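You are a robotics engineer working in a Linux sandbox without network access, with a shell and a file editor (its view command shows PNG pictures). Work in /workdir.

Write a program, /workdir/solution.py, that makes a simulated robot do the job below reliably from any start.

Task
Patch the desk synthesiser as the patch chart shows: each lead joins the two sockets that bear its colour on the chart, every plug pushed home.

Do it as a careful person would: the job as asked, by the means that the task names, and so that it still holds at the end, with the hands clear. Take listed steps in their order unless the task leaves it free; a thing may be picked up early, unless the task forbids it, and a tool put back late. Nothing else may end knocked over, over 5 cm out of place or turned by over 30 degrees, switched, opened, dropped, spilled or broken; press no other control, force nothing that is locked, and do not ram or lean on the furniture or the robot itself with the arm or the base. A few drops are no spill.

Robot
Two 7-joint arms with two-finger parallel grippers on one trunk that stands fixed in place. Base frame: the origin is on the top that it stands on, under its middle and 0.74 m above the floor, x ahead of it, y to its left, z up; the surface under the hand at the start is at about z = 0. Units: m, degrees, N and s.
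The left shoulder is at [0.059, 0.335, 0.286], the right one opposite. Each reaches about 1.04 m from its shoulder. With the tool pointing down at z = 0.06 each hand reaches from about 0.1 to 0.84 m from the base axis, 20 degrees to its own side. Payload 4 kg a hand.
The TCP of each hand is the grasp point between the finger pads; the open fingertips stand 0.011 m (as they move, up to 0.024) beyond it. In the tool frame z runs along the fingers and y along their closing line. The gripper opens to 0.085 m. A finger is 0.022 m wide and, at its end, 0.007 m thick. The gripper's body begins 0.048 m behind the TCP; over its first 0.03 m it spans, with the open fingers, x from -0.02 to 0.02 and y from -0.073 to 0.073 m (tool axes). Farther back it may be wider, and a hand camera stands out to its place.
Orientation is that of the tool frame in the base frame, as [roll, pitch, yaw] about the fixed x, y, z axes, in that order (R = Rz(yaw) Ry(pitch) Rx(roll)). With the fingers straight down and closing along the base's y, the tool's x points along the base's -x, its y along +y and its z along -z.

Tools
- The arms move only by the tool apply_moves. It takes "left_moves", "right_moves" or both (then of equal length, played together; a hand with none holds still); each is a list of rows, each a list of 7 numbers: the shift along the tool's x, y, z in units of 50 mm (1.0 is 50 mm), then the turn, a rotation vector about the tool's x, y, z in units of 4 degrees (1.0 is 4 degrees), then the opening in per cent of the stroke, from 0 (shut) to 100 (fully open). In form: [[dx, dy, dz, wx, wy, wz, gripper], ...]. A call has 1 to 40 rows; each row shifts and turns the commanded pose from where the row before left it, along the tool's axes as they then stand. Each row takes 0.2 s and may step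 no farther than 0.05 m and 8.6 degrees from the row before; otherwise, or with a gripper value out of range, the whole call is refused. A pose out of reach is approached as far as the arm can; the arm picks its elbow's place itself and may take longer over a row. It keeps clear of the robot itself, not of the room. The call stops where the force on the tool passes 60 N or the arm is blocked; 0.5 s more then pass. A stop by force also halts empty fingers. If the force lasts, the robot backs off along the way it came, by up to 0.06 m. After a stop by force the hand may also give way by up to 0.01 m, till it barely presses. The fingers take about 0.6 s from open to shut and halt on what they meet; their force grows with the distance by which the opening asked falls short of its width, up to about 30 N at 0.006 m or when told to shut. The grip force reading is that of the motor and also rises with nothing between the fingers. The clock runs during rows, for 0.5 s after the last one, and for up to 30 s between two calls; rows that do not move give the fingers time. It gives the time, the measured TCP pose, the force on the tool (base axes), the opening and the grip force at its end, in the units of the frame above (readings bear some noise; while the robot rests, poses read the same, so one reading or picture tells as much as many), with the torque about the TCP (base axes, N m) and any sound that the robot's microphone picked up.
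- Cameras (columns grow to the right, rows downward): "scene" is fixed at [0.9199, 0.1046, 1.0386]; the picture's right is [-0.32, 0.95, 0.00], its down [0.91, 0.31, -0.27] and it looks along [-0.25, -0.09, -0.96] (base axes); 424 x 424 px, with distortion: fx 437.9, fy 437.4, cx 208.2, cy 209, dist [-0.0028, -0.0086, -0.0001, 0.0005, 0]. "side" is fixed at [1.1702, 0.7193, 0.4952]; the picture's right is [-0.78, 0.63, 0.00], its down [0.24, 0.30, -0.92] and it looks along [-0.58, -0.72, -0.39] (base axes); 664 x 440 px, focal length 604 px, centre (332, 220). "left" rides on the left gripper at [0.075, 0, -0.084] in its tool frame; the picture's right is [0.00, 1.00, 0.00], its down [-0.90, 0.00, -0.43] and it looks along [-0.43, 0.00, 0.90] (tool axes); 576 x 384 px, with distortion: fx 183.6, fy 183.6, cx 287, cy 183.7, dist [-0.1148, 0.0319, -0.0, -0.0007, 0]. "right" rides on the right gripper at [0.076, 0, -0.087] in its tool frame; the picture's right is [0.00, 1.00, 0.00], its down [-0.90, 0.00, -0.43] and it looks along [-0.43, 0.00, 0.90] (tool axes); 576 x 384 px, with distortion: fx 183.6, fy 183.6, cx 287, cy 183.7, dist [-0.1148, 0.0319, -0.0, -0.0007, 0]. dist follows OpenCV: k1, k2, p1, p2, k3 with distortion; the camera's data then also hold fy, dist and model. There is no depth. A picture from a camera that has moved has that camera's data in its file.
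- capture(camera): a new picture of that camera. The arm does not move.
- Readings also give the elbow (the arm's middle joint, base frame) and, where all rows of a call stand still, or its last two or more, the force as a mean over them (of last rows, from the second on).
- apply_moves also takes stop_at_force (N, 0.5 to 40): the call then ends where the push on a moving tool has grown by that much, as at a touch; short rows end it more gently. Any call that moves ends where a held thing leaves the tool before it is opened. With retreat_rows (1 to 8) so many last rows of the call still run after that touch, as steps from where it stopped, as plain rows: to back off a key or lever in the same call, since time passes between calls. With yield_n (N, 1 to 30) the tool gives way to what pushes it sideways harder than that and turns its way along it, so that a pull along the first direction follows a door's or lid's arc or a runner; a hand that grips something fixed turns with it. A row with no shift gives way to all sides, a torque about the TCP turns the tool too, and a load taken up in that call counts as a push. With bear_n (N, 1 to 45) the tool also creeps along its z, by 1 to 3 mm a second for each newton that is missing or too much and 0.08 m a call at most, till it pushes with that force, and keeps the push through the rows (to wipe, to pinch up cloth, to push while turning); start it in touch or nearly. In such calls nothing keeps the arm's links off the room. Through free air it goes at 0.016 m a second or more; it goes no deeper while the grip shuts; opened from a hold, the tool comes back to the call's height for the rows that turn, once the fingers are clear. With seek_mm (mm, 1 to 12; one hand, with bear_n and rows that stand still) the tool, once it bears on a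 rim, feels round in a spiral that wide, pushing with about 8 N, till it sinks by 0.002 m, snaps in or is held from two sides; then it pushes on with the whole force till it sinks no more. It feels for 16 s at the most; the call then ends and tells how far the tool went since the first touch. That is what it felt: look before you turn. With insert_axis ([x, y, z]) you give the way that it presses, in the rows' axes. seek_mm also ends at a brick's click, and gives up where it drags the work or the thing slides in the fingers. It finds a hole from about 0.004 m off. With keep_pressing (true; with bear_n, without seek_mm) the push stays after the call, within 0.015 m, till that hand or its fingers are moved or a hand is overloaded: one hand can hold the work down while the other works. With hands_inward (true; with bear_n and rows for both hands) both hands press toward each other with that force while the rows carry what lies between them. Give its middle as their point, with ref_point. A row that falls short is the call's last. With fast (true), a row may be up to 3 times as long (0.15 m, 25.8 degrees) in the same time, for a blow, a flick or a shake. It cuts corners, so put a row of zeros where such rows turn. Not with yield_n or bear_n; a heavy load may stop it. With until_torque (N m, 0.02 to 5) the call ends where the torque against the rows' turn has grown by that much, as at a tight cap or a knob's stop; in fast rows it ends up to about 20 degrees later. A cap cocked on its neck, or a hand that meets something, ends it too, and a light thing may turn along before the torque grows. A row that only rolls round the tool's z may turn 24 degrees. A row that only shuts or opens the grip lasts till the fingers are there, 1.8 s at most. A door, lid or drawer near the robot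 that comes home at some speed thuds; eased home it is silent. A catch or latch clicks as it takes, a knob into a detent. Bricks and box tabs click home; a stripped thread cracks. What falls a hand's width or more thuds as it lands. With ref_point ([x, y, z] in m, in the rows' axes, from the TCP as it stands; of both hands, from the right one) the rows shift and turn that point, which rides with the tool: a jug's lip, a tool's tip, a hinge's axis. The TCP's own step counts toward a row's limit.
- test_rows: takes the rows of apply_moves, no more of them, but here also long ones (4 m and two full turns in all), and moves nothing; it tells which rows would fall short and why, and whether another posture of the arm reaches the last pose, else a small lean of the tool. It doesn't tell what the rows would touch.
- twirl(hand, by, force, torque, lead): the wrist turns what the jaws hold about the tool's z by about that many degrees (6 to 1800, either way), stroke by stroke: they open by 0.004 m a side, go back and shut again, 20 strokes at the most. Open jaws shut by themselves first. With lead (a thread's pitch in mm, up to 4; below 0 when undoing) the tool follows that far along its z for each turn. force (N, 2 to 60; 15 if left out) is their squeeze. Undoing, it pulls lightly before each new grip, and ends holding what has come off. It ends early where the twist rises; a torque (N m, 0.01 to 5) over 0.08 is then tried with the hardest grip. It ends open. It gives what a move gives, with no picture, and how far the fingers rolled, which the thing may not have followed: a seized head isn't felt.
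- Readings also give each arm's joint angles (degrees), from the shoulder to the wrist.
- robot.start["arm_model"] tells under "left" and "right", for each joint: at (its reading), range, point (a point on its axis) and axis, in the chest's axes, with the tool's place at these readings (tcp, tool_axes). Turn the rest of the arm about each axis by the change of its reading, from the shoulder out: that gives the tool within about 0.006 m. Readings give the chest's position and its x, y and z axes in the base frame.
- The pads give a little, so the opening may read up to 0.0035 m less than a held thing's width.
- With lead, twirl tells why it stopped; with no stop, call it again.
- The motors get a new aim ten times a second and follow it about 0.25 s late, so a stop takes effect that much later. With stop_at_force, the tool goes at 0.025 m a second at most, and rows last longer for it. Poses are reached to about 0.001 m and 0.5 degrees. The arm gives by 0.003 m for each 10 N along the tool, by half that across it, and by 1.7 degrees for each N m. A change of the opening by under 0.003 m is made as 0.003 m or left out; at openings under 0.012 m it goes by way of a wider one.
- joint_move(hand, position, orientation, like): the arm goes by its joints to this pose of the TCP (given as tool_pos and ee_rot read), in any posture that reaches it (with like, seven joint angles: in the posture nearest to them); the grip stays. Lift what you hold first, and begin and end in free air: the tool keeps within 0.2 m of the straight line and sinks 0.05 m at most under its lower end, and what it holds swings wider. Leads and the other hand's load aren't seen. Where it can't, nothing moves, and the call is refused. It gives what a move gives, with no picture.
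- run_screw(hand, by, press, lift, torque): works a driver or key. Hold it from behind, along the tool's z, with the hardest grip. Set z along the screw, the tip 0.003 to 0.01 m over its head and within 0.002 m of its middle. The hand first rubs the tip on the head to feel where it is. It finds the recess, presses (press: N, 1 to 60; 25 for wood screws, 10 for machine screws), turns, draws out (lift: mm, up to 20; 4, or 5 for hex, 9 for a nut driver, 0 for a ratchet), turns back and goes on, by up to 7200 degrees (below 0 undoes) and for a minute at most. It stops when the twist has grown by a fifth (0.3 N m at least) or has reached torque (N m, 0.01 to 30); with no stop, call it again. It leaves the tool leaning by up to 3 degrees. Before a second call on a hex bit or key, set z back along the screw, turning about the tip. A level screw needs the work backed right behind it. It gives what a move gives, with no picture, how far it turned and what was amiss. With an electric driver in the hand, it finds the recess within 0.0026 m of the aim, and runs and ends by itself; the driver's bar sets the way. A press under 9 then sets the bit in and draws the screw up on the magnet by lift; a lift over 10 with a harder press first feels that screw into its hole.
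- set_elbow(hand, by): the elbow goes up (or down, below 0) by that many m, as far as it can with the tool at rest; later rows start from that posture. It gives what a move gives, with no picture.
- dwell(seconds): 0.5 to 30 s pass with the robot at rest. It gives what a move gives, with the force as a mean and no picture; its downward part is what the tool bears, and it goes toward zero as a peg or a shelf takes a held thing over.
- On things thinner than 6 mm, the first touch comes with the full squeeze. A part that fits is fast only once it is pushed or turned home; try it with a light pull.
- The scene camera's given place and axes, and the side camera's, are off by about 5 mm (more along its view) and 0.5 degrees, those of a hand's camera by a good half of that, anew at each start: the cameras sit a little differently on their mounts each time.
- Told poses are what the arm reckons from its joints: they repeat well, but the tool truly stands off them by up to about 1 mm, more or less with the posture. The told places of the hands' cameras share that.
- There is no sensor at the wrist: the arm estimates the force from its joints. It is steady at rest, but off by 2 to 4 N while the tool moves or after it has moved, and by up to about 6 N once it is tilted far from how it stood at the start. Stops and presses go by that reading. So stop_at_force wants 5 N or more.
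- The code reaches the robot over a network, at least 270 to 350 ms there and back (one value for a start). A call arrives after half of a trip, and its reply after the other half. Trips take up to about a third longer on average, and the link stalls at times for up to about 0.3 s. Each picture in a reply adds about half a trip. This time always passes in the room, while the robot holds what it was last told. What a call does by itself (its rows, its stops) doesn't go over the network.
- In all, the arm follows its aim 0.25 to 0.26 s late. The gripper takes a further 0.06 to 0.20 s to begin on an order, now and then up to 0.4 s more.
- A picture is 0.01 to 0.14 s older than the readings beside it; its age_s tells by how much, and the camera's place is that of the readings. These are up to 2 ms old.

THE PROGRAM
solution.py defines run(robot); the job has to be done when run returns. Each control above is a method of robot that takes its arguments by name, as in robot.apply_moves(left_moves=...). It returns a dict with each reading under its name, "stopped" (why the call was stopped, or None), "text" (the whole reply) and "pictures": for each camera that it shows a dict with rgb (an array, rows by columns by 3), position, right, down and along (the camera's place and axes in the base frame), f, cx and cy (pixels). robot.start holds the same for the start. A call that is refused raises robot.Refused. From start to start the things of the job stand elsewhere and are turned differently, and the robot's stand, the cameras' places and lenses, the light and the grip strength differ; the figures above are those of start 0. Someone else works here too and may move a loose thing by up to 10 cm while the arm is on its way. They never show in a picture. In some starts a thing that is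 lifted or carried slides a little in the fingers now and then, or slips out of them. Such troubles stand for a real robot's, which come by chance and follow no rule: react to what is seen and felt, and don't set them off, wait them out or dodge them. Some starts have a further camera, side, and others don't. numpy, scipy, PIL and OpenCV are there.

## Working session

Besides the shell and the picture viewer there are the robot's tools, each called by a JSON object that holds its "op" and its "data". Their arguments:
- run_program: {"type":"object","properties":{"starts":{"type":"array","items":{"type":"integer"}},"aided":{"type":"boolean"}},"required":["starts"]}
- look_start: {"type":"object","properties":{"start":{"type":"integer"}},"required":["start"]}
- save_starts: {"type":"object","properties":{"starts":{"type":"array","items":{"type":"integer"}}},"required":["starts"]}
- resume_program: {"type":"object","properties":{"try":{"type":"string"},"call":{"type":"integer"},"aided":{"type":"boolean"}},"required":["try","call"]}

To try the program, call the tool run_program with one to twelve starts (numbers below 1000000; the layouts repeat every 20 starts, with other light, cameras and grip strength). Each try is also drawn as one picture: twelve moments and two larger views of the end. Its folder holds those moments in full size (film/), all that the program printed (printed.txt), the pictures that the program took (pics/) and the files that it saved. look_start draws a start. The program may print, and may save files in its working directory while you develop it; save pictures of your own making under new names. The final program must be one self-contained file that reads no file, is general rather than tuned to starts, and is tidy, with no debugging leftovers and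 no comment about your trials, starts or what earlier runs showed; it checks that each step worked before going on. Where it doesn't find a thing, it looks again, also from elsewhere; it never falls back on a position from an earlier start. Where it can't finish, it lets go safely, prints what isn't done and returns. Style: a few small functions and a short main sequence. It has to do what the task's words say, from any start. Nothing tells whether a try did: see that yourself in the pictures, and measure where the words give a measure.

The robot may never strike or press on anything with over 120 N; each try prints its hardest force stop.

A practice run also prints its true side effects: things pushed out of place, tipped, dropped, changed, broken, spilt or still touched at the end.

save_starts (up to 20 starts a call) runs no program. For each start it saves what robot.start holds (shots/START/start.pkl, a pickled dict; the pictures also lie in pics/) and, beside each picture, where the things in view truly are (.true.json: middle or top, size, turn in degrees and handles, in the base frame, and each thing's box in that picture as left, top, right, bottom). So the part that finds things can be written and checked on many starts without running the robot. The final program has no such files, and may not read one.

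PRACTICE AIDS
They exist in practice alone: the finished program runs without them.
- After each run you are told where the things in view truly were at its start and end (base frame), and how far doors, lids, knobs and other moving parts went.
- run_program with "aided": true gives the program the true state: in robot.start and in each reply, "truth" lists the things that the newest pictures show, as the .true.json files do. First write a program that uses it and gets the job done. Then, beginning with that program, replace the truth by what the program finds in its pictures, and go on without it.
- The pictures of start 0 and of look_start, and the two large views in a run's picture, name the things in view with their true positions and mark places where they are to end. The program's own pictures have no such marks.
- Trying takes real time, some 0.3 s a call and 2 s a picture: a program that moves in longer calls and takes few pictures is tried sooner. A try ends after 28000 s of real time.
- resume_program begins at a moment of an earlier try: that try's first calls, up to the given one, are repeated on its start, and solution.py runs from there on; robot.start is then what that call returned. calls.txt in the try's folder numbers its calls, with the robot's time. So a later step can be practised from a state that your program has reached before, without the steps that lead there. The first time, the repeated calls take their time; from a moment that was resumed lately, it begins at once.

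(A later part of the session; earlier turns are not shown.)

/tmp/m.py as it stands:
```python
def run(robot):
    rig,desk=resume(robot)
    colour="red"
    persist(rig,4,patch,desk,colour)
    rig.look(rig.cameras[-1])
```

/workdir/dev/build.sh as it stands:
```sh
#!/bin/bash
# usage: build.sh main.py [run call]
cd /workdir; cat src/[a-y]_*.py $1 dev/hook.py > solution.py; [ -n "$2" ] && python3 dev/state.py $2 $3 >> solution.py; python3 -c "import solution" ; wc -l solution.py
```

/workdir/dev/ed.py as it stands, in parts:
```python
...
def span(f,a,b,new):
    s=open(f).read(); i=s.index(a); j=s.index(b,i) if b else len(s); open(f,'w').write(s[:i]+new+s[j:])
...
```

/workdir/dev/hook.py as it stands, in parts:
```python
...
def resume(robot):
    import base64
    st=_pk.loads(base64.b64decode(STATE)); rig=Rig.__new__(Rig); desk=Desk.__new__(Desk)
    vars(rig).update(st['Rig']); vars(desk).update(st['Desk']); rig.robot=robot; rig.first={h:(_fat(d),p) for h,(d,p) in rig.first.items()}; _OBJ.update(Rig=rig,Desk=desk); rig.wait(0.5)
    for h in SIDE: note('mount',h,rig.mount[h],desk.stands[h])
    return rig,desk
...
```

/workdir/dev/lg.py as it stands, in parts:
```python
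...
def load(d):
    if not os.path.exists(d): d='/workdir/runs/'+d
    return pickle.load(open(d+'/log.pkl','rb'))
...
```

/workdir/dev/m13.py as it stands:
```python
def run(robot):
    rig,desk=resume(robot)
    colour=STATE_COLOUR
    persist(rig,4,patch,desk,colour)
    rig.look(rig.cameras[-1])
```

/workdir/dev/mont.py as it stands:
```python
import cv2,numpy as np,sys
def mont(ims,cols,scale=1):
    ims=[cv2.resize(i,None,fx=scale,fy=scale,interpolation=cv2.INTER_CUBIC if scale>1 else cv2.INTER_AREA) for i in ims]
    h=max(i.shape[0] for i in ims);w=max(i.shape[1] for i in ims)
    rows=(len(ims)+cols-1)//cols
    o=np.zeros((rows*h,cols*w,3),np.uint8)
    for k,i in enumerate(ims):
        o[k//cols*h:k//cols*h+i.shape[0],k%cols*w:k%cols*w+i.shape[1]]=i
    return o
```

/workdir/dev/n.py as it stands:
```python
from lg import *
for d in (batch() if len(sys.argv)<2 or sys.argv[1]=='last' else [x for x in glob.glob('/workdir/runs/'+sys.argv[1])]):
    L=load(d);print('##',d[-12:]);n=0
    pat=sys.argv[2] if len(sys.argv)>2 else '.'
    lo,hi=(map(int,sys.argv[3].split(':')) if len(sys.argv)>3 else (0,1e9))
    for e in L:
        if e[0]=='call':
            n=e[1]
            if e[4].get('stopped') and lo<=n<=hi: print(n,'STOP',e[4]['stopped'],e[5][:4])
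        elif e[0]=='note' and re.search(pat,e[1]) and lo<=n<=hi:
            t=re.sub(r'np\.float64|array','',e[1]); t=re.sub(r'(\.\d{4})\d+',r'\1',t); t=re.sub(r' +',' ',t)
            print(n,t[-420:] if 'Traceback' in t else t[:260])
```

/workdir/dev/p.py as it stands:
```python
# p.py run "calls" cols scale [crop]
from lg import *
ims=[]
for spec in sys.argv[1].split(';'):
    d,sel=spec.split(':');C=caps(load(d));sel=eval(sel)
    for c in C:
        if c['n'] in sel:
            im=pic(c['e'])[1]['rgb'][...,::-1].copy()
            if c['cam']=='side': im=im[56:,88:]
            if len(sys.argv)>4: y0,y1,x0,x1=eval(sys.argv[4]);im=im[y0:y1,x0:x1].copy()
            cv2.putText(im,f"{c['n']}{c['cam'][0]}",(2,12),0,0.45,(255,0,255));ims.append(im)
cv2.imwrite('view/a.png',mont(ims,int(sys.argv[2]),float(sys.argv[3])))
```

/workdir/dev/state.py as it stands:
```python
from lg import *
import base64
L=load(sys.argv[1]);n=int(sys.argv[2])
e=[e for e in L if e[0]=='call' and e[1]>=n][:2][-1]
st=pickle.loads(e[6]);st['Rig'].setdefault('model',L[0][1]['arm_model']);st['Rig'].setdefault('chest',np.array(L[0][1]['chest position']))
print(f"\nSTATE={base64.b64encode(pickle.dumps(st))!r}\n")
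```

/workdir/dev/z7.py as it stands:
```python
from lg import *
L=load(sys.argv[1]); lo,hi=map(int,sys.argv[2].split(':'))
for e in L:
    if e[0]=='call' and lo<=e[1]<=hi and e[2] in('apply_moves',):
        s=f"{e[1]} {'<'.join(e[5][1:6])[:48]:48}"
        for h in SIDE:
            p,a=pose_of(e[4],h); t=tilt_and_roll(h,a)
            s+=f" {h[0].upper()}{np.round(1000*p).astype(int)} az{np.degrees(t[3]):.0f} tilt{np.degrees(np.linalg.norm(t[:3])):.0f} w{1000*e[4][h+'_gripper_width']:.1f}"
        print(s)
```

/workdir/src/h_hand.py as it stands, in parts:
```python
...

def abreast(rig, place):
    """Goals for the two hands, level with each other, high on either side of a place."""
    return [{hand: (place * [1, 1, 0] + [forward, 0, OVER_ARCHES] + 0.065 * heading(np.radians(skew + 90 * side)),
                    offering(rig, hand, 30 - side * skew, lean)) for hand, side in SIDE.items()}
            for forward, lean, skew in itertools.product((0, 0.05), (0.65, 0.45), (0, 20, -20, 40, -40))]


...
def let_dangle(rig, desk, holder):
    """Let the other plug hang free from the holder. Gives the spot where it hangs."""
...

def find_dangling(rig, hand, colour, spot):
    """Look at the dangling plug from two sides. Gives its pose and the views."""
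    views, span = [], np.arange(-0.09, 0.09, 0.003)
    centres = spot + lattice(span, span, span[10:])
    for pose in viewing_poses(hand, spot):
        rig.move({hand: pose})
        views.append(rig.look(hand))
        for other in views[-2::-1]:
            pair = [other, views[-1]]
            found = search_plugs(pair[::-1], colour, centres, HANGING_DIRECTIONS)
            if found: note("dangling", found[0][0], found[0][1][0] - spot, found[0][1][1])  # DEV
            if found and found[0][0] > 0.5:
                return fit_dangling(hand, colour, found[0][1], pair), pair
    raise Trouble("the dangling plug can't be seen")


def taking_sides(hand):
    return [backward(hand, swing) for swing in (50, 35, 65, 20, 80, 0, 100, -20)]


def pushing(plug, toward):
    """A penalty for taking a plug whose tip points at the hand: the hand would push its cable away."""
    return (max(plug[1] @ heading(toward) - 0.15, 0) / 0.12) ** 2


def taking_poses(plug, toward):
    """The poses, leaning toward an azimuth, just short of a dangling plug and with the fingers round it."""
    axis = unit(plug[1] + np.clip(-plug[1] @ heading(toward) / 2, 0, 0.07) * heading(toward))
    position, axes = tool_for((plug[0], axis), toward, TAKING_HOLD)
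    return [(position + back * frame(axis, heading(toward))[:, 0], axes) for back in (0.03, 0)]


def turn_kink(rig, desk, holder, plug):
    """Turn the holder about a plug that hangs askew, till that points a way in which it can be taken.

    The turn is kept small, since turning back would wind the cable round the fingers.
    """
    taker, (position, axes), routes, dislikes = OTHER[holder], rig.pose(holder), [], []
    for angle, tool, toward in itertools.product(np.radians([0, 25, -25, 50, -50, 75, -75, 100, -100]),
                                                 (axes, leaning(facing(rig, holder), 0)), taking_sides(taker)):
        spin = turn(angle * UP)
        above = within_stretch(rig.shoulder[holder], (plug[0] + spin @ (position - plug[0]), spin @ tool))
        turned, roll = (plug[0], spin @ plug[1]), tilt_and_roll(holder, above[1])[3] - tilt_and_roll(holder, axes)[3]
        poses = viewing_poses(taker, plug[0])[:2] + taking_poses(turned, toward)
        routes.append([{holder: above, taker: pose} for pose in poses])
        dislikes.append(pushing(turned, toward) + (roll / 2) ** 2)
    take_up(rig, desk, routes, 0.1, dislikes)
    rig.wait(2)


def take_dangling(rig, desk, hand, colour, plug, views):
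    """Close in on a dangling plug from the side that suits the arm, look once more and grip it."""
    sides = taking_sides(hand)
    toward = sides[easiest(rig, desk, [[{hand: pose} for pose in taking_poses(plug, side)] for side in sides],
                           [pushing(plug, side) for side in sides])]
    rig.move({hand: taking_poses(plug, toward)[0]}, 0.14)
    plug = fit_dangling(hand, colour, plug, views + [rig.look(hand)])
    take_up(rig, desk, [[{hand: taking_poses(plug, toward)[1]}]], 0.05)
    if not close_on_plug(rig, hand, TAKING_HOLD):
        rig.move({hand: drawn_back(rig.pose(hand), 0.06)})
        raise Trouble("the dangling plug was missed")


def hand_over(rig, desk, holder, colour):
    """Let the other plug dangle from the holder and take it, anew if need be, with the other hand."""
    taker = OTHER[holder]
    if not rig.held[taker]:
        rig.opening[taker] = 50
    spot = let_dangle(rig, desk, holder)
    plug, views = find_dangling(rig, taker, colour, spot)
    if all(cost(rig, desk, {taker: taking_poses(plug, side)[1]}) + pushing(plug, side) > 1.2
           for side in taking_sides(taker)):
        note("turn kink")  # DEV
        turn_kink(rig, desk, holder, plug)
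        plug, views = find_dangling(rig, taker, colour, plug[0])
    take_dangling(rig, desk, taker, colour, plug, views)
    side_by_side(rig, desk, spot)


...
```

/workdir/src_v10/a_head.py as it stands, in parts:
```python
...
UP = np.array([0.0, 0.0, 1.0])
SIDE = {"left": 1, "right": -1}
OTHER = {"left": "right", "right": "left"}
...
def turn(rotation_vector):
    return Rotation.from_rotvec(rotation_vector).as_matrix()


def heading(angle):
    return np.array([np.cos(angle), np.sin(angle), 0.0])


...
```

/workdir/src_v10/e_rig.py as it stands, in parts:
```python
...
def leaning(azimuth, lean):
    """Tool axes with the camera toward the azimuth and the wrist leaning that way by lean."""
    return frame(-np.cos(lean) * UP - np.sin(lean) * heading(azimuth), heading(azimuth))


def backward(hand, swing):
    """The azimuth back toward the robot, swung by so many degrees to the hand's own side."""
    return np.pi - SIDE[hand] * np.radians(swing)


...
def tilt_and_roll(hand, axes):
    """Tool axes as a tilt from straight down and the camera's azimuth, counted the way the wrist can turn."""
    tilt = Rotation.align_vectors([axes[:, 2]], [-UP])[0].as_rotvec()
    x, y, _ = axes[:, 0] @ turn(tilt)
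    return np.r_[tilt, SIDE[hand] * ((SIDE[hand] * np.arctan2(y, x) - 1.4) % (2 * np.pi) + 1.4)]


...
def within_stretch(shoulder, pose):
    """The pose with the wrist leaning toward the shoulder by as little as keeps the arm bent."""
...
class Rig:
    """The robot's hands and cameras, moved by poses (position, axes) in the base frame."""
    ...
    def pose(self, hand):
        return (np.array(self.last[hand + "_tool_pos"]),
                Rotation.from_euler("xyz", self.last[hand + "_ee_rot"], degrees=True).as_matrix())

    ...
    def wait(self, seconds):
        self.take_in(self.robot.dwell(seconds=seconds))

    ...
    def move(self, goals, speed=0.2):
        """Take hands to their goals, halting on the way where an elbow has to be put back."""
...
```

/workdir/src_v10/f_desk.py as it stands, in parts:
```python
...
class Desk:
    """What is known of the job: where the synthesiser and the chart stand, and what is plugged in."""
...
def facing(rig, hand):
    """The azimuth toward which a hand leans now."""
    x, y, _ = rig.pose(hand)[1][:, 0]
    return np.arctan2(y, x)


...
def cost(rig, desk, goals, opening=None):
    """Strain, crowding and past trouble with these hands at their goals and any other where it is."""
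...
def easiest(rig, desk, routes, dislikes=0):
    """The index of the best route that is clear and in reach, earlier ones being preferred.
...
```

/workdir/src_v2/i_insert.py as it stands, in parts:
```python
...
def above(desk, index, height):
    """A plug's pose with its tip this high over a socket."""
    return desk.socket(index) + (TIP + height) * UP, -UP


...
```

```bash
cd /workdir && python3 dev/n.py 047_start375 'hold|dangling|take|turn|TROUBLE|spot' | cut -c1-120; python3 dev/z7.py 047_start375 0:70 | cut -c1-150
```

```text
## 047_start375
1 spot right 1.2 (3, 0)
11 dangling 0.775 [-0.006, -0.009, -0.027] [-0.2571, 0.4453, -0.8577]
11 take left [0.4223, -0.0692, 0.2119] [-0.2971, 0.4566, -0.8386]
11 turn kink
11 TROUBLE patch no way for the hands is clear 505.9
11 spot right 1.3834 (5, 0)
23 dangling 0.9217 [-0.006, 0.009, -0.015] [-0.179, 0.0, -0.9838]
23 take left [0.2852, -0.2237, 0.1477] [-0.2296, 0.0671, -0.971]
26 take left [0.2855, -0.2238, 0.1476] [-0.1959, 0.0496, -0.9794]
44 hold right 0.8 [8, 6] [-13.6, 43.7, 44.0] [-12.1, 43.6, 48.2]
49 hold left 0.8 [11, 7] [-13.6, 43.7, 44.0] [-12.9, 44.1, 45.3]
2 glide<move<travel<park<let_dangle                L[481 500 340] az266 tilt0 w43.2 R[354 -78 463] az-162 tilt17 w9.6
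4 glide<move<travel<let_dangle<hand_over           L[483 179 332] az170 tilt24 w43.2 R[354 -78 463] az-162 tilt17 w9.6
6 glide<move<travel<let_dangle<hand_over           L[486  47 330] az130 tilt34 w43.2 R[354 -78 463] az-162 tilt17 w9.6
7 glide<move<find_dangling<hand_over<take_both     L[486  47 330] az130 tilt35 w43.2 R[354 -78 463] az-162 tilt17 w9.6
9 glide<move<find_dangling<hand_over<take_both     L[381  -1 320] az130 tilt34 w43.2 R[354 -78 463] az-162 tilt17 w9.6
12 glide<move<travel<park<let_dangle                L[479 500 341] az266 tilt0 w43.2 R[354 -78 463] az-162 tilt17 w9.6
13 glide<move<travel<carry<let_dangle               L[479 500 341] az266 tilt0 w43.2 R[ 258 -205  426] az-162 tilt17 w9.6
14 glide<move<travel<carry<let_dangle               L[479 500 341] az266 tilt0 w43.2 R[ 219 -257  410] az-162 tilt17 w9.6
16 glide<move<travel<carry<let_dangle               L[479 500 341] az266 tilt0 w43.2 R[ 219 -257  383] az-162 tilt17 w9.6
17 glide<move<travel<let_dangle<hand_over           L[ 353 -132  272] az130 tilt34 w42.9 R[ 219 -257  384] az-162 tilt17 w9.6
18 glide<move<travel<let_dangle<hand_over           L[ 351 -132  250] az130 tilt35 w42.9 R[ 219 -257  384] az-162 tilt17 w9.6
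19 glide<move<find_dangling<hand_over<take_both     L[ 350 -131  250] az130 tilt35 w43.2 R[ 219 -257  384] az-162 tilt17 w9.6
21 glide<move<find_dangling<hand_over<take_both     L[ 247 -180  239] az130 tilt34 w43.2 R[ 219 -257  384] az-162 tilt17 w9.6
25 glide<move<take_dangling<hand_over<take_both     L[ 271 -182  172] az118 tilt36 w43.2 R[ 219 -257  384] az-162 tilt17 w9.6
28 glide<move<take_up<take_dangling<hand_over       L[ 283 -211  167] az118 tilt37 w43.2 R[ 219 -257  384] az-162 tilt17 w9.6
29 grip<close_on_plug<take_dangling<hand_over<take_ L[ 283 -210  167] az118 tilt37 w9.6 R[ 219 -257  384] az-162 tilt17 w9.6
31 glide<move<take_up<side_by_side<hand_over        L[ 364 -172  270] az130 tilt26 w9.6 R[ 319 -294  270] az-170 tilt26 w9.6
34 glide<move<take_up<side_by_side<patch            L[408 -89 270] az150 tilt26 w9.6 R[ 408 -219  270] az-150 tilt26 w9.6
36 glide<move<take_up<inspect<patch                 L[416 -93 265] az147 tilt27 w9.6 R[ 401 -211  262] az-158 tilt25 w9.6
37 glide<move<take_up<inspect<patch                 L[425 -96 259] az144 tilt28 w9.6 R[ 393 -201  254] az-168 tilt26 w9.6
39 glide<move<take_up<inspect<patch                 L[ 437 -101  252] az140 tilt30 w9.6 R[ 382 -189  242] az-180 tilt29 w9.6
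41 glide<move<take_up<inspect<patch                 L[ 473 -114  232] az127 tilt37 w9.6 R[ 353 -150  210] az-217 tilt44 w9.6
46 glide<move<take_up<inspect<patch                 L[418 -94 209] az113 tilt44 w9.6 R[ 369 -212  231] az-222 tilt37 w9.6
51 glide<move<come_over<take_aim<plug_in            L[404 -95 157] az122 tilt46 w9.6 R[ 346 -240  181] az-237 tilt37 w9.6
53 glide<move<take_aim<plug_in<patch                L[ 433 -138  109] az122 tilt46 w9.6 R[ 346 -240  182] az-237 tilt37 w9.6
56 glide<move<take_aim<plug_in<patch                L[ 432 -136   98] az122 tilt45 w9.6 R[ 346 -240  182] az-237 tilt37 w9.6
57 nudge<feel_for_socket<plug_in<patch<persist      L[ 433 -138   91] az122 tilt46 w9.6 R[ 346 -240  182] az-237 tilt37 w9.6
58 nudge<press<slide_in<plug_in<patch               L[ 433 -138   88] az122 tilt46 w9.6 R[ 346 -240  182] az-237 tilt37 w9.6
59 nudge<press<slide_in<plug_in<patch               L[ 433 -138   87] az122 tilt46 w9.6 R[ 346 -240  182] az-237 tilt37 w9.6
60 nudge<relax<slide_in<plug_in<patch               L[ 433 -138   87] az122 tilt45 w9.6 R[ 346 -240  182] az-237 tilt37 w9.6
61 grip<slide_in<plug_in<patch<persist              L[ 433 -138   87] az122 tilt45 w19.2 R[ 346 -240  182] az-237 tilt37 w9.6
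62 glide<move<slide_in<plug_in<patch                L[ 436 -143   92] az122 tilt40 w19.2 R[ 346 -240  182] az-237 tilt37 w9.6
63 grip<close_on_plug<slide_in<plug_in<patch        L[ 436 -143   92] az122 tilt40 w9.6 R[ 346 -240  182] az-237 tilt37 w9.6
64 nudge<press<push_home<plug_in<patch              L[ 436 -143   92] az122 tilt40 w9.6 R[ 346 -240  182] az-237 tilt37 w9.6
65 nudge<press<push_home<plug_in<patch              L[ 436 -143   91] az122 tilt40 w9.6 R[ 346 -240  182] az-237 tilt37 w9.6
66 nudge<press<push_home<plug_in<patch              L[ 436 -143   90] az122 tilt40 w9.6 R[ 346 -240  182] az-237 tilt37 w9.6
67 nudge<press<push_home<plug_in<patch              L[ 436 -143   87] az122 tilt41 w9.6 R[ 346 -240  182] az-237 tilt37 w9.6
68 nudge<press<push_home<plug_in<patch              L[ 436 -143   86] az122 tilt41 w9.6 R[ 346 -240  182] az-237 tilt37 w9.6
69 nudge<push_home<plug_in<patch<persist            L[ 436 -143   85] az122 tilt41 w9.6 R[ 346 -240  182] az-237 tilt37 w9.6
70 nudge<relax<push_home<plug_in<patch              L[ 436 -143   85] az122 tilt40 w9.6 R[ 346 -240  182] az-237 tilt37 w9.6
```

```bash
cd /workdir && cat > dev/z9.py <<'E'
from lg import *
def viewing_poses(taker, spot, stoop=0.0):
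    toward = backward(taker, 50)
    aside = heading(toward - SIDE[taker] * np.pi / 2)
    return [(spot + back * heading(toward) + shift * aside + (rise - 0.14 * stoop) * UP, leaning(toward, 0.6 + stoop))
            for back, shift, rise in ((0.04, 0.11, 0.09), (0.07, 0, 0.08), (0.1, 0.07, 0.04))]
for d,n,taker,plug,r,k in pickle.load(open('dev/kinks.pkl','rb')):
    rig=Rig.__new__(Rig);vars(rig).update(r);desk=Desk.__new__(Desk);vars(desk).update(k)
    holder=OTHER[taker]; position,axes=rig.pose(holder)
    if not rig.held[holder]: continue
    now=min(cost(rig,desk,{taker:taking_poses(plug,s)[1]})+pushing(plug,s) for s in taking_sides(taker))
    if now<1.2: continue
    out=[]
    for mode in ('rigid','upright'):
        best=[]
        for angle in range(-125,126,25):
            spin=turn(np.radians(angle)*UP); turned=(plug[0],spin@plug[1]); above=(plug[0]+spin@(position-plug[0]),spin@axes)
            if mode=='upright': above=within_stretch(rig.shoulder[holder],(above[0],leaning(facing(rig,holder)+np.radians(angle),0)))
            true=np.degrees(tilt_and_roll(holder,above[1])[3]-tilt_and_roll(holder,axes)[3])
            if abs(true)>130: continue
            v=[round(float(max(cost(rig,desk,{holder:above,taker:p}) for p in viewing_poses(taker,plug[0],s)[:2])),1) for s in (0,0.25,0.4)]
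            t=[max(cost(rig,desk,{holder:above,taker:p}) for p in taking_poses(turned,s))+pushing(turned,s) for s in taking_sides(taker)]
            best.append((round(float(min(t)),1),mode[0],angle,int(np.argmin(t)),v))
        out+=best
    print(d[5:],n,taker[0],plug[0].round(2),round(np.degrees(np.arccos(-plug[1][2]))),round(now,1),*sorted(out)[:4])
E
python3 dev/z9.py
```

```text
036_start155 742 l [ 0.33 -0.16  0.2 ] 34 4.0 (2.2, 'u', 25, 2, [1.0, 1.3, 70.9]) (3.4, 'r', 25, 2, [2.2, 2.5, 72.2]) (3.7, 'u', 50, 0, [3.7, 4.0, 73.6]) (4.2, 'r', 0, 4, [0.0, 0.3, 70.0])
036_start175 142 r [0.54 0.11 0.16] 22 1.5 (0.2, 'u', 75, 5, [107.5, 0.2, 0.5]) (0.4, 'u', 100, 1, [49.6, 0.4, 0.8]) (1.0, 'u', 125, 0, [6.6, 1.0, 1.3]) (1.3, 'r', 75, 7, [137.8, 0.7, 1.0])
037_start255 492 l [ 0.42 -0.08  0.24] 25 2.8 (1.0, 'r', 25, 0, [0.6, 0.7, 72.2]) (1.2, 'u', -100, 0, [27.1, 1.4, 72.9]) (1.6, 'u', -125, 2, [6.2, 1.9, 73.4]) (1.7, 'u', 25, 0, [1.3, 1.4, 72.9])
037_start255 1333 l [ 0.39 -0.06  0.25] 28 3.7 (0.9, 'u', -100, 0, [81.0, 1.4, 72.4]) (1.1, 'u', -125, 4, [64.0, 1.5, 72.5]) (1.6, 'r', 25, 0, [0.5, 0.9, 71.9]) (2.4, 'r', 50, 0, [2.6, 3.0, 74.0])
037_start255 1552 l [ 0.39 -0.07  0.2 ] 26 5.3 (0.8, 'u', -75, 0, [0.7, 76.9, 73.7]) (1.1, 'u', -100, 2, [0.8, 77.0, 73.7]) (1.7, 'u', -125, 4, [0.9, 77.0, 73.8]) (2.8, 'r', 50, 0, [2.4, 78.5, 75.3])
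038_start275 758 l [ 0.26 -0.22  0.16] 27 1.9 (0.7, 'u', -125, 4, [16.3, 1.8, 64.6]) (0.8, 'u', 25, 2, [1.2, 2.4, 65.1]) (1.4, 'r', -125, 4, [52.9, 2.6, 65.3]) (1.8, 'r', 25, 2, [2.2, 3.4, 66.2])
038_start275 803 l [ 0.37 -0.01  0.24] 23 2.4 (0.7, 'r', 25, 0, [0.3, 82.9, 77.7]) (1.2, 'u', -100, 0, [76.7, 83.8, 78.6]) (1.5, 'u', 25, 0, [1.1, 83.7, 78.5]) (1.8, 'u', -125, 4, [5.7, 84.1, 78.9])
038_start295 314 r [0.55 0.11 0.15] 27 9.8 (0.1, 'u', 50, 1, [3.0, 0.1, 0.5]) (0.2, 'u', 75, 0, [96.7, 0.2, 0.6]) (0.6, 'u', 100, 4, [27.6, 0.6, 1.0]) (0.8, 'r', 75, 0, [143.3, 0.8, 1.2])
038_start295 327 r [0.55 0.11 0.15] 29 1.6 (0.2, 'u', 50, 1, [0.9, 0.2, 0.6]) (0.3, 'u', 75, 0, [22.1, 0.3, 0.7]) (0.5, 'r', 75, 0, [34.6, 0.5, 0.9]) (0.7, 'u', 25, 5, [0.6, 0.1, 0.5])
039_start335 415 l [ 0.25 -0.22  0.11] 54 4.8 (4.0, 'u', -75, 1, [0.8, 2.4, 63.0]) (4.2, 'u', -25, 5, [0.8, 2.4, 63.0]) (4.5, 'r', -25, 5, [1.1, 2.7, 63.3]) (4.8, 'r', -75, 1, [9.4, 3.2, 63.7])
039_start335 443 l [ 0.24 -0.22  0.12] 50 5.1 (1.7, 'u', -75, 0, [1.1, 3.0, 62.4]) (1.8, 'r', -75, 0, [1.3, 3.2, 62.6]) (4.8, 'u', -100, 2, [1.1, 3.0, 62.4]) (5.0, 'r', -100, 2, [1.3, 3.2, 62.6])
045_start375 280 l [ 0.42 -0.07  0.21] 27 7.1 (1.2, 'u', -75, 0, [4.8, 1.9, 71.0]) (2.0, 'u', -100, 4, [11.9, 2.4, 71.6]) (2.1, 'u', -125, 4, [1.5, 2.0, 71.1]) (4.6, 'r', 50, 0, [2.5, 3.0, 72.1])
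045_start375 579 r [0.59 0.15 0.17] 61 3.5 (0.5, 'r', 50, 0, [27.4, 0.5, 0.6]) (0.8, 'r', 25, 1, [0.9, 0.1, 0.1]) (0.9, 'u', 50, 0, [19.3, 0.9, 0.9]) (1.2, 'u', 25, 1, [1.2, 0.4, 0.5])
045_start375 1037 r [0.55 0.11 0.16] 31 6.7 (0.2, 'u', 50, 3, [18.9, 0.1, 0.4]) (0.2, 'u', 75, 0, [214.5, 0.2, 0.5]) (0.5, 'u', 100, 3, [62.3, 0.5, 0.8]) (0.8, 'r', 75, 0, [235.5, 0.8, 1.0])
045_start375 1077 l [ 0.37 -0.03  0.28] 51 2.1 (0.7, 'u', -75, 6, [14.5, 1.2, 76.7]) (0.8, 'u', -50, 6, [1.0, 1.2, 76.6]) (1.6, 'r', -50, 6, [3.5, 2.0, 77.4]) (1.8, 'r', -25, 6, [0.8, 1.0, 76.5])
045_start375 1126 l [ 0.39 -0.06  0.28] 47 1.4 (0.4, 'r', -25, 6, [0.6, 0.6, 75.4]) (0.7, 'u', -50, 6, [0.9, 0.9, 75.7]) (0.7, 'u', -25, 6, [0.9, 0.9, 75.7]) (1.2, 'r', -50, 6, [2.3, 1.4, 76.2])
045_start395 318 r [0.55 0.12 0.16] 33 8.5 (0.3, 'u', 75, 0, [403.1, 0.3, 0.5]) (0.5, 'u', 50, 5, [64.3, 0.1, 0.4]) (0.7, 'u', 100, 0, [82.0, 0.7, 0.9]) (0.8, 'r', 75, 0, [406.5, 0.8, 1.0])
```

```bash
cd /workdir && python3 - <<'E'
import sys; sys.path.insert(0,'dev'); from ed import *
span(H,"def viewing_poses(","def abreast(",'''def viewing_poses(taker, spot, stoop=0.0):
    """Poses from which a hand sees a dangling plug from different sides. It stoops to pass under the holder."""
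    toward = backward(taker, 50)
    aside = heading(toward - SIDE[taker] * np.pi / 2)
    return [(spot + back * heading(toward) + shift * aside + (rise - 0.14 * stoop) * UP, leaning(toward, 0.6 + stoop))
            for back, shift, rise in ((0.04, 0.11, 0.09), (0.07, 0, 0.08), (0.1, 0.07, 0.04))]


''')
sub(H,"def find_dangling(rig, hand, colour, spot):","def find_dangling(rig, desk, hand, colour, spot, stoop=0.0):")
sub(H,"""    for pose in viewing_poses(hand, spot):
        rig.move({hand: pose})
""","""    for pose in viewing_poses(hand, spot, stoop):
        if cost(rig, desk, {hand: pose}) > 6:
            continue
        rig.move({hand: pose})
""")
span(H,"def turn_kink(","def take_dangling(",'''def turn_kink(rig, desk, holder, colour, plug):
    """Turn the holder about a plug that hangs askew, till that points a way in which it can be taken. Finds it anew.

    The turn is kept small, since turning back would wind the cable round the fingers.
    """
    taker, (position, axes), routes, dislikes = OTHER[holder], rig.pose(holder), [], []
    ways = list(itertools.product((0, 0.25), np.radians([0, 25, -25, 50, -50, 75, -75, 100, -100]),
                                  (axes, leaning(facing(rig, holder), 0)), taking_sides(taker)))
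    for stoop, angle, tool, toward in ways:
        spin = turn(angle * UP)
        above = within_stretch(rig.shoulder[holder], (plug[0] + spin @ (position - plug[0]), spin @ tool))
        turned, roll = (plug[0], spin @ plug[1]), tilt_and_roll(holder, above[1])[3] - tilt_and_roll(holder, axes)[3]
        poses = viewing_poses(taker, plug[0], stoop)[:2] + taking_poses(turned, toward)
        routes.append([{holder: above, taker: pose} for pose in poses])
        dislikes.append(pushing(turned, toward) + (roll / 2) ** 2)
    best = easiest(rig, desk, routes, dislikes)
    rig.move({taker: routes[best][0][taker]})
    rig.move(routes[best][0], 0.1)
    rig.wait(2)
    return find_dangling(rig, desk, taker, colour, plug[0], ways[best][0])


''')
sub(H,"    plug, views = find_dangling(rig, taker, colour, spot)","    plug, views = find_dangling(rig, desk, taker, colour, spot)")
sub(H,"""        turn_kink(rig, desk, holder, plug)
        plug, views = find_dangling(rig, taker, colour, plug[0])
""","""        plug, views = turn_kink(rig, desk, holder, colour, plug)
""")
E
sed 's/STATE_COLOUR/"blue"/' dev/m13.py > /tmp/m.py; dev/build.sh /tmp/m.py 045_start375 1030
```

```text
1730 solution.py
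```

{"op": "resume_program", "data": {"try": "runs/045_start375", "call": 1030}}

```text
start 375: the program ran to its end; ended at 2321 s after 123 calls; force stops 0; side effects: none; picture: runs/048_start375/film.png
truly, at the start (base frame, m): red patch lead middle [0.124, -0.19, 0.002]; red plug middle [0.215, -0.185, 0.005], turned 115.0 degrees; red plug middle [0.202, -0.142, 0.005], turned 108.0 degrees; yellow patch lead middle [0.753, 0.055, 0.002]; yellow plug middle [0.689, -0.011, 0.005], turned 130.0 degrees; yellow plug middle [0.666, 0.027, 0.005], turned 126.0 degrees; blue patch lead middle [0.217, -0.269, 0.002]; blue plug middle [0.296, -0.224, 0.005], turned -51.0 degrees; blue plug middle [0.265, -0.192, 0.005], turned 137.0 degrees; green patch lead middle [0.569, 0.256, 0.002]; green plug middle [0.55, 0.167, 0.005], turned 156.0 degrees; green plug middle [0.51, 0.186, 0.005], turned -110.0 degrees; orange patch lead middle [0.252, -0.365, 0.002]; orange plug middle [0.327, -0.314, 0.005], turned 142.0 degrees; orange plug middle [0.295, -0.285, 0.005], turned 140.0 degrees; purple patch lead middle [0.678, 0.173, 0.002]
truly, at the end (base frame, m): red patch lead middle [0.24, -0.375, 0.013]; red plug middle [0.358, -0.417, 0.005], turned 37.0 degrees; red plug middle [0.227, -0.358, 0.005], turned 30.0 degrees; yellow patch lead middle [0.753, 0.055, 0.002]; yellow plug middle [0.689, -0.011, 0.005], turned 130.0 degrees; yellow plug middle [0.666, 0.027, 0.005], turned 126.0 degrees; blue patch lead middle [0.466, -0.09, 0.116]; blue plug middle [0.413, -0.121, 0.063], turned -38.0 degrees; blue plug middle [0.466, -0.017, 0.063], turned 131.0 degrees; green patch lead middle [0.496, -0.044, 0.14]; green plug middle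 [0.507, 0.02, 0.063], turned 122.0 degrees; green plug middle [0.454, -0.084, 0.063], turned -24.0 degrees; orange patch lead middle [0.518, -0.094, 0.135]; orange plug middle [0.482, -0.114, 0.063], turned 130.0 degrees; orange plug middle [0.494, -0.047, 0.063], turned 131.0 degrees; purple patch lead middle [0.561, -0.053, 0.089]
patch: no way for the hands is clear
```

```bash
cd /workdir && python3 dev/n.py 048_start375 'hold|dangling|take|turn|TROUBLE|spot|formation' | cut -c1-120; python3 dev/z7.py 048_start375 0:45 | cut -c1-150; python3 dev/p.py "048_start375:range(0,70)" 4 0.7
```

```text
## 048_start375
1 spot left 0.7576 (9, 0)
12 dangling 0.9661 [-0.012, -0.009, 0.0] [-0.2571, -0.4453, -0.8577]
12 take right [0.5484, 0.1139, 0.1576] [-0.2714, -0.4479, -0.8519]
12 turn kink
12 formation 0.7 203 288
20 dangling 0.9896 [0.0, 0.0, 0.0] [-0.2571, -0.4453, -0.8577]
20 take right [0.548, 0.1136, 0.1582] [-0.2868, -0.4743, -0.8323]
20 formation 3.9 7 8
21 formation 9.84 5 8
21 formation 14.49 4 8
21 formation 17.44 6 8
21 formation 84.98 3 8
21 formation 97.47 2 8
21 formation 226.4 1 8
21 formation 317.83 0 8
21 TROUBLE patch no way for the hands is clear 2126.5
21 spot left 0.7576 (9, 0)
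34 dangling 0.9692 [-0.015, -0.012, 0.0] [-0.2571, -0.4453, -0.8577]
34 take right [0.5454, 0.113, 0.1568] [-0.2804, -0.4545, -0.8454]
34 turn kink
34 formation 1.57 232 288
42 dangling 0.9806 [-0.003, -0.006, -0.012] [0.3606, -0.552, -0.7518]
42 take right [0.5439, 0.1089, 0.1427] [0.4317, -0.3801, -0.818]
42 formation 0.2 0 8
46 take right [0.5443, 0.1091, 0.1424] [0.4443, -0.3754, -0.8134]
46 formation 0.2 0 1
49 formation 0.2 0 20
52 formation 0.2 0 20
56 formation 0.2 3 320
63 hold right 0.5 [6, 11] [-13.6, 43.7, 44.0] [-11.5, 42.9, 47.5]
63 formation 0.23 8 320
69 hold left 1.8 [10, 14] [-13.6, 43.7, 44.0] [-15.2, 45.5, 43.2]
69 formation 0.21 25 952
98 formation 0.23 1 20
2 lift_clear<travel<park<let_dangle<hand_over      L[487 148 383] az162 tilt17 w9.6 R[522  79 270] az-130 tilt40 w42.9
3 glide<move<travel<park<let_dangle                L[487 148 383] az162 tilt17 w9.6 R[ 478 -499  341] az-266 tilt0 w42.9
5 glide<move<travel<let_dangle<hand_over           L[487 148 383] az162 tilt17 w9.6 R[ 567 -173  297] az-181 tilt22 w42.9
7 glide<move<travel<let_dangle<hand_over           L[487 148 383] az162 tilt17 w9.6 R[620  22 269] az-130 tilt35 w42.9
8 glide<move<travel<let_dangle<hand_over           L[487 148 383] az162 tilt17 w9.6 R[619  23 249] az-130 tilt34 w42.9
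9 glide<move<find_dangling<hand_over<take_both     L[487 148 383] az162 tilt17 w9.6 R[621  23 250] az-130 tilt34 w42.9
11 glide<move<find_dangling<hand_over<take_both     L[487 148 383] az162 tilt17 w9.6 R[515  70 240] az-130 tilt35 w42.9
14 glide<move<turn_kink<hand_over<take_both         L[487 148 383] az162 tilt17 w9.6 R[607  13 213] az-130 tilt49 w42.9
15 glide<move<turn_kink<hand_over<take_both         L[483  89 382] az212 tilt0 w9.3 R[607  12 213] az-130 tilt49 w42.9
17 glide<move<find_dangling<turn_kink<hand_over     L[483  89 382] az212 tilt0 w9.3 R[607  12 213] az-130 tilt49 w42.9
19 glide<move<find_dangling<turn_kink<hand_over     L[483  89 382] az212 tilt0 w9.3 R[504  60 202] az-130 tilt49 w42.9
22 lift_clear<travel<park<let_dangle<hand_over      L[483  89 382] az212 tilt0 w9.3 R[503  60 269] az-130 tilt49 w42.9
23 glide<move<travel<park<let_dangle                L[483  89 382] az212 tilt0 w9.3 R[ 480 -500  341] az-266 tilt0 w42.9
24 glide<move<travel<carry<let_dangle               L[483  89 411] az212 tilt0 w9.3 R[ 480 -500  341] az-266 tilt0 w42.9
25 glide<move<travel<carry<let_dangle               L[488 149 409] az162 tilt17 w9.6 R[ 480 -500  341] az-266 tilt0 w42.9
26 glide<move<travel<carry<let_dangle               L[488 147 383] az162 tilt17 w9.6 R[ 480 -500  341] az-266 tilt0 w42.9
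27 glide<move<travel<let_dangle<hand_over           L[488 147 383] az162 tilt17 w9.6 R[ 568 -174  296] az-181 tilt22 w42.9
29 glide<move<travel<let_dangle<hand_over           L[488 147 383] az162 tilt17 w9.6 R[619  23 270] az-130 tilt34 w42.9
30 glide<move<travel<let_dangle<hand_over           L[488 147 383] az162 tilt17 w9.6 R[620  23 250] az-130 tilt34 w42.9
31 glide<move<find_dangling<hand_over<take_both     L[488 147 383] az162 tilt17 w9.6 R[620  22 250] az-130 tilt35 w42.9
33 glide<move<find_dangling<hand_over<take_both     L[488 147 383] az162 tilt17 w9.3 R[516  70 240] az-130 tilt34 w42.9
36 glide<move<turn_kink<hand_over<take_both         L[488 147 383] az162 tilt17 w9.3 R[603  11 212] az-130 tilt49 w42.9
37 glide<move<turn_kink<hand_over<take_both         L[498  66 382] az237 tilt0 w9.3 R[604  12 212] az-130 tilt49 w42.9
39 glide<move<find_dangling<turn_kink<hand_over     L[497  66 383] az237 tilt0 w9.3 R[604  12 211] az-130 tilt49 w42.9
41 glide<move<find_dangling<turn_kink<hand_over     L[497  66 383] az237 tilt0 w9.3 R[500  59 202] az-130 tilt49 w42.9
44 glide<move<take_dangling<hand_over<take_both     L[497  66 383] az237 tilt0 w9.3 R[506  80 158] az-116 tilt54 w42.9
```

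View /workdir/view/a.png

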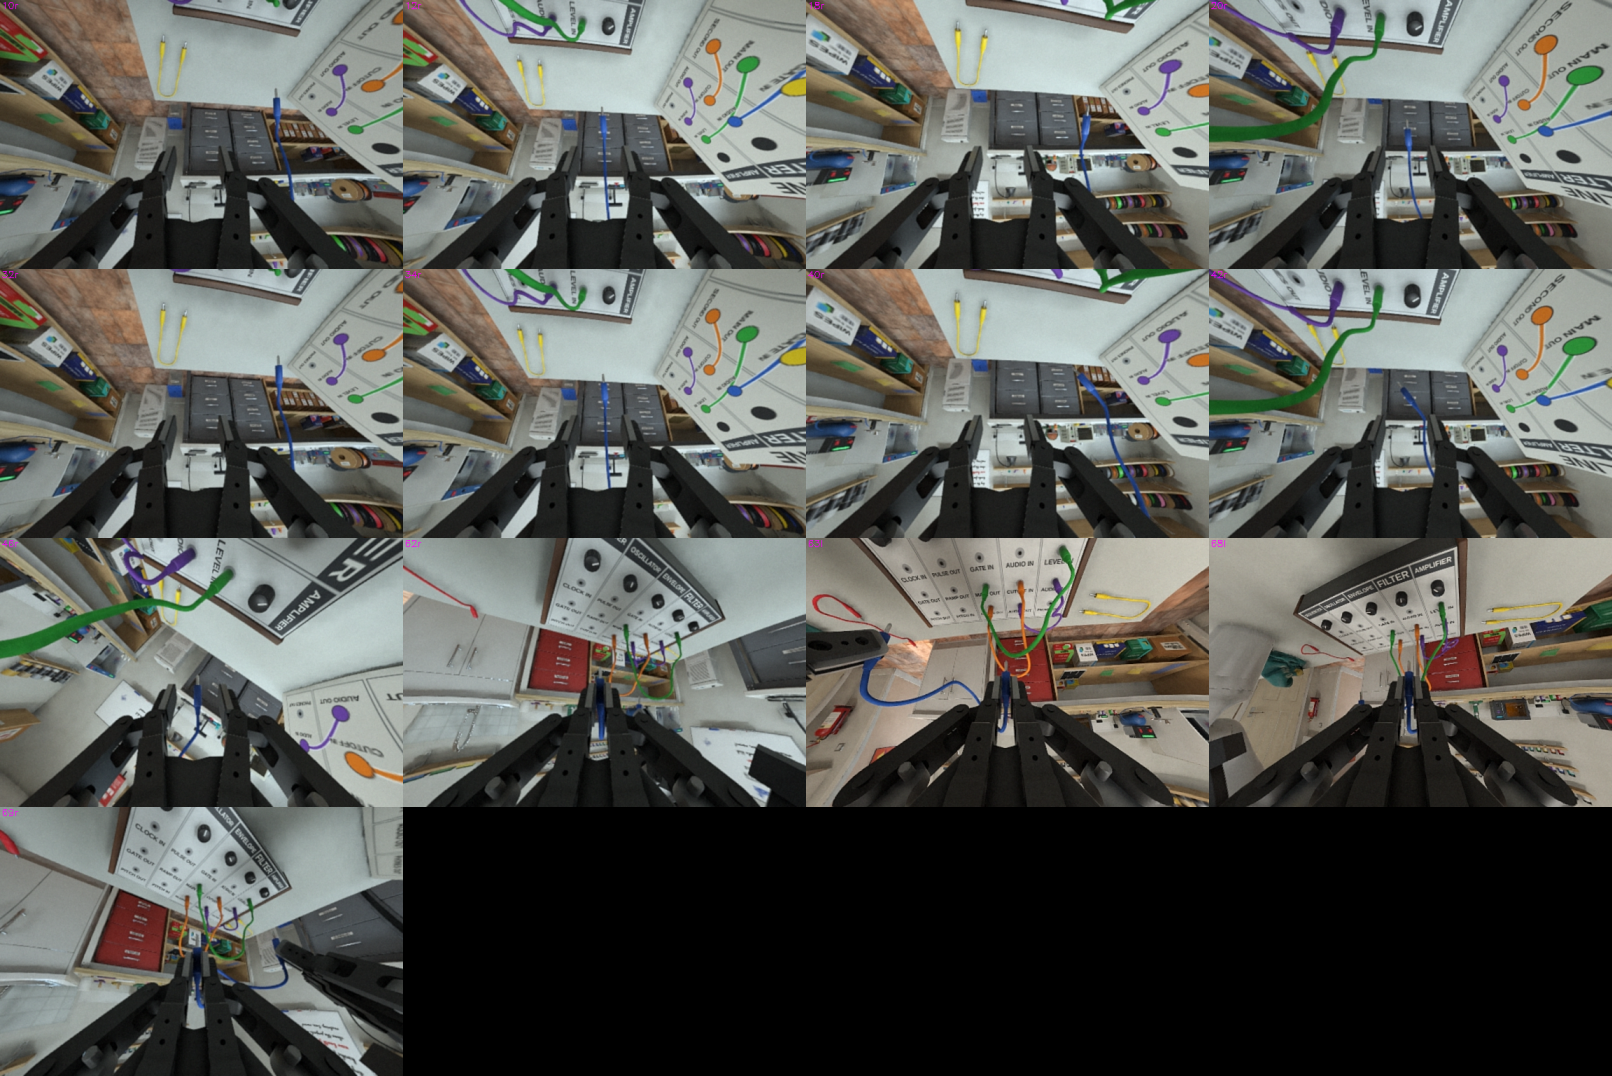

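```bash
cd /workdir && python3 - <<'E'
import sys; sys.path.insert(0,'dev'); from ed import *
sub(H,"""    rig.move({taker: routes[best][0][taker]})
    rig.move(routes[best][0], 0.1)
""","""    goals = routes[best][0]
    rig.move({taker: goals[taker]})
    rig.move({holder: (goals[holder][0] + 0.03 * UP, goals[holder][1])}, 0.1)
    rig.move(goals, 0.1)
""")
E
cat > /tmp/m.py <<'E'
def run(robot):
    rig,desk=resume(robot)
    for k in range(2):
        rig.unlucky=[]
        spot=let_dangle(rig,desk,"left")
        plug,views=find_dangling(rig,desk,"right","blue",spot)
        plug,views=turn_kink(rig,desk,"left","blue",plug)
        rig.wait(10)
        find_dangling(rig,desk,"right","blue",plug[0],0.25)
E
dev/build.sh /tmp/m.py 045_start375 1030
```

```text
1736 solution.py
```

{"op": "resume_program", "data": {"try": "runs/045_start375", "call": 1030}}

```text
start 375: the program ran to its end; ended at 2216 s after 54 calls; force stops 0; side effects: patch blue b is still touched; picture: runs/049_start375/film.png
truly, at the start (base frame, m): red patch lead middle [0.124, -0.19, 0.002]; red plug middle [0.215, -0.185, 0.005], turned 115.0 degrees; red plug middle [0.202, -0.142, 0.005], turned 108.0 degrees; yellow patch lead middle [0.753, 0.055, 0.002]; yellow plug middle [0.689, -0.011, 0.005], turned 130.0 degrees; yellow plug middle [0.666, 0.027, 0.005], turned 126.0 degrees; blue patch lead middle [0.217, -0.269, 0.002]; blue plug middle [0.296, -0.224, 0.005], turned -51.0 degrees; blue plug middle [0.265, -0.192, 0.005], turned 137.0 degrees; green patch lead middle [0.569, 0.256, 0.002]; green plug middle [0.55, 0.167, 0.005], turned 156.0 degrees; green plug middle [0.51, 0.186, 0.005], turned -110.0 degrees; orange patch lead middle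 [0.252, -0.365, 0.002]; orange plug middle [0.327, -0.314, 0.005], turned 142.0 degrees; orange plug middle [0.295, -0.285, 0.005], turned 140.0 degrees; purple patch lead middle [0.678, 0.173, 0.002]
truly, at the end (base frame, m): red patch lead middle [0.24, -0.375, 0.013]; red plug middle [0.358, -0.417, 0.005], turned 37.0 degrees; red plug middle [0.227, -0.358, 0.005], turned 30.0 degrees; yellow patch lead middle [0.753, 0.055, 0.002]; yellow plug middle [0.689, -0.011, 0.005], turned 130.0 degrees; yellow plug middle [0.666, 0.027, 0.005], turned 126.0 degrees; blue patch lead middle [0.524, 0.132, 0.284]; blue plug middle [0.54, 0.11, 0.141], turned 21.0 degrees; blue plug middle [0.481, 0.092, 0.356], turned -122.0 degrees; green patch lead middle [0.482, -0.037, 0.144]; green plug middle [0.507, 0.02, 0.063], turned 123.0 degrees; green plug middle [0.454, -0.084, 0.063], turned -24.0 degrees; orange patch lead middle [0.513, -0.097, 0.137]; orange plug middle [0.481, -0.114, 0.063], turned 130.0 degrees; orange plug middle [0.494, -0.047, 0.063], turned 130.0 degrees; purple patch lead middle [0.561, -0.053, 0.088]
```

```bash
cd /workdir && python3 dev/n.py 049_start375 'hold|dangling|take|turn|TROUBLE|spot|formation' | cut -c1-120; python3 dev/z7.py 049_start375 0:75 | grep turn_k | cut -c1-150
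```

```text
## 049_start375
1 spot left 0.7576 (9, 0)
12 dangling 0.971 [-0.012, -0.009, 0.0] [-0.2571, -0.4453, -0.8577]
12 take right [0.5484, 0.114, 0.158] [-0.2845, -0.4804, -0.8296]
12 formation 0.67 203 288
21 dangling 0.993 [-0.006, -0.006, -0.015] [0.1619, -0.6392, -0.7518]
21 take right [0.5428, 0.1077, 0.1428] [0.2108, -0.5534, -0.8058]
26 dangling 0.9997 [0.0, 0.0, 0.0] [0.1619, -0.6392, -0.7518]
26 take right [0.5426, 0.1085, 0.1435] [0.2082, -0.5476, -0.8104]
26 spot left 0.7576 (9, 0)
39 dangling 0.9544 [-0.015, -0.009, -0.003] [-0.2571, -0.4453, -0.8577]
39 take right [0.5452, 0.1124, 0.1558] [-0.2943, -0.5084, -0.8093]
39 formation 0.63 29 288
40 formation 0.67 203 288
49 dangling 0.9939 [-0.006, -0.003, -0.012] [0.1619, -0.6392, -0.7518]
49 take right [0.5401, 0.1097, 0.1411] [0.2245, -0.5261, -0.8202]
54 dangling 0.9993 [0.0, 0.0, 0.0] [0.1619, -0.6392, -0.7518]
54 take right [0.5397, 0.1104, 0.1421] [0.2172, -0.5504, -0.8062]
14 glide<move<turn_kink<run<run                     L[487 148 383] az162 tilt17 w9.6 R[607  12 212] az-130 tilt49 w42.9
15 glide<move<turn_kink<run<run                     L[483  89 412] az212 tilt0 w9.3 R[607  12 212] az-130 tilt49 w42.9
16 glide<move<turn_kink<run<run                     L[483  89 383] az212 tilt0 w9.3 R[608  13 212] az-130 tilt49 w42.9
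18 glide<move<find_dangling<turn_kink<run           L[483  89 383] az212 tilt0 w9.3 R[607  12 213] az-130 tilt48 w42.9
20 glide<move<find_dangling<turn_kink<run           L[483  90 383] az212 tilt0 w9.3 R[503  60 204] az-130 tilt48 w42.9
42 glide<move<turn_kink<run<run                     L[489 148 382] az162 tilt17 w9.3 R[604  11 210] az-130 tilt49 w42.9
43 glide<move<turn_kink<run<run                     L[481  91 413] az212 tilt1 w9.3 R[604  11 210] az-130 tilt49 w42.9
44 glide<move<turn_kink<run<run                     L[482  92 382] az212 tilt0 w9.3 R[604  12 211] az-130 tilt49 w42.9
46 glide<move<find_dangling<turn_kink<run           L[481  92 382] az212 tilt0 w9.3 R[604  11 211] az-130 tilt48 w42.9
48 glide<move<find_dangling<turn_kink<run           L[481  92 382] az212 tilt0 w9.3 R[499  58 200] az-130 tilt49 w42.9
```

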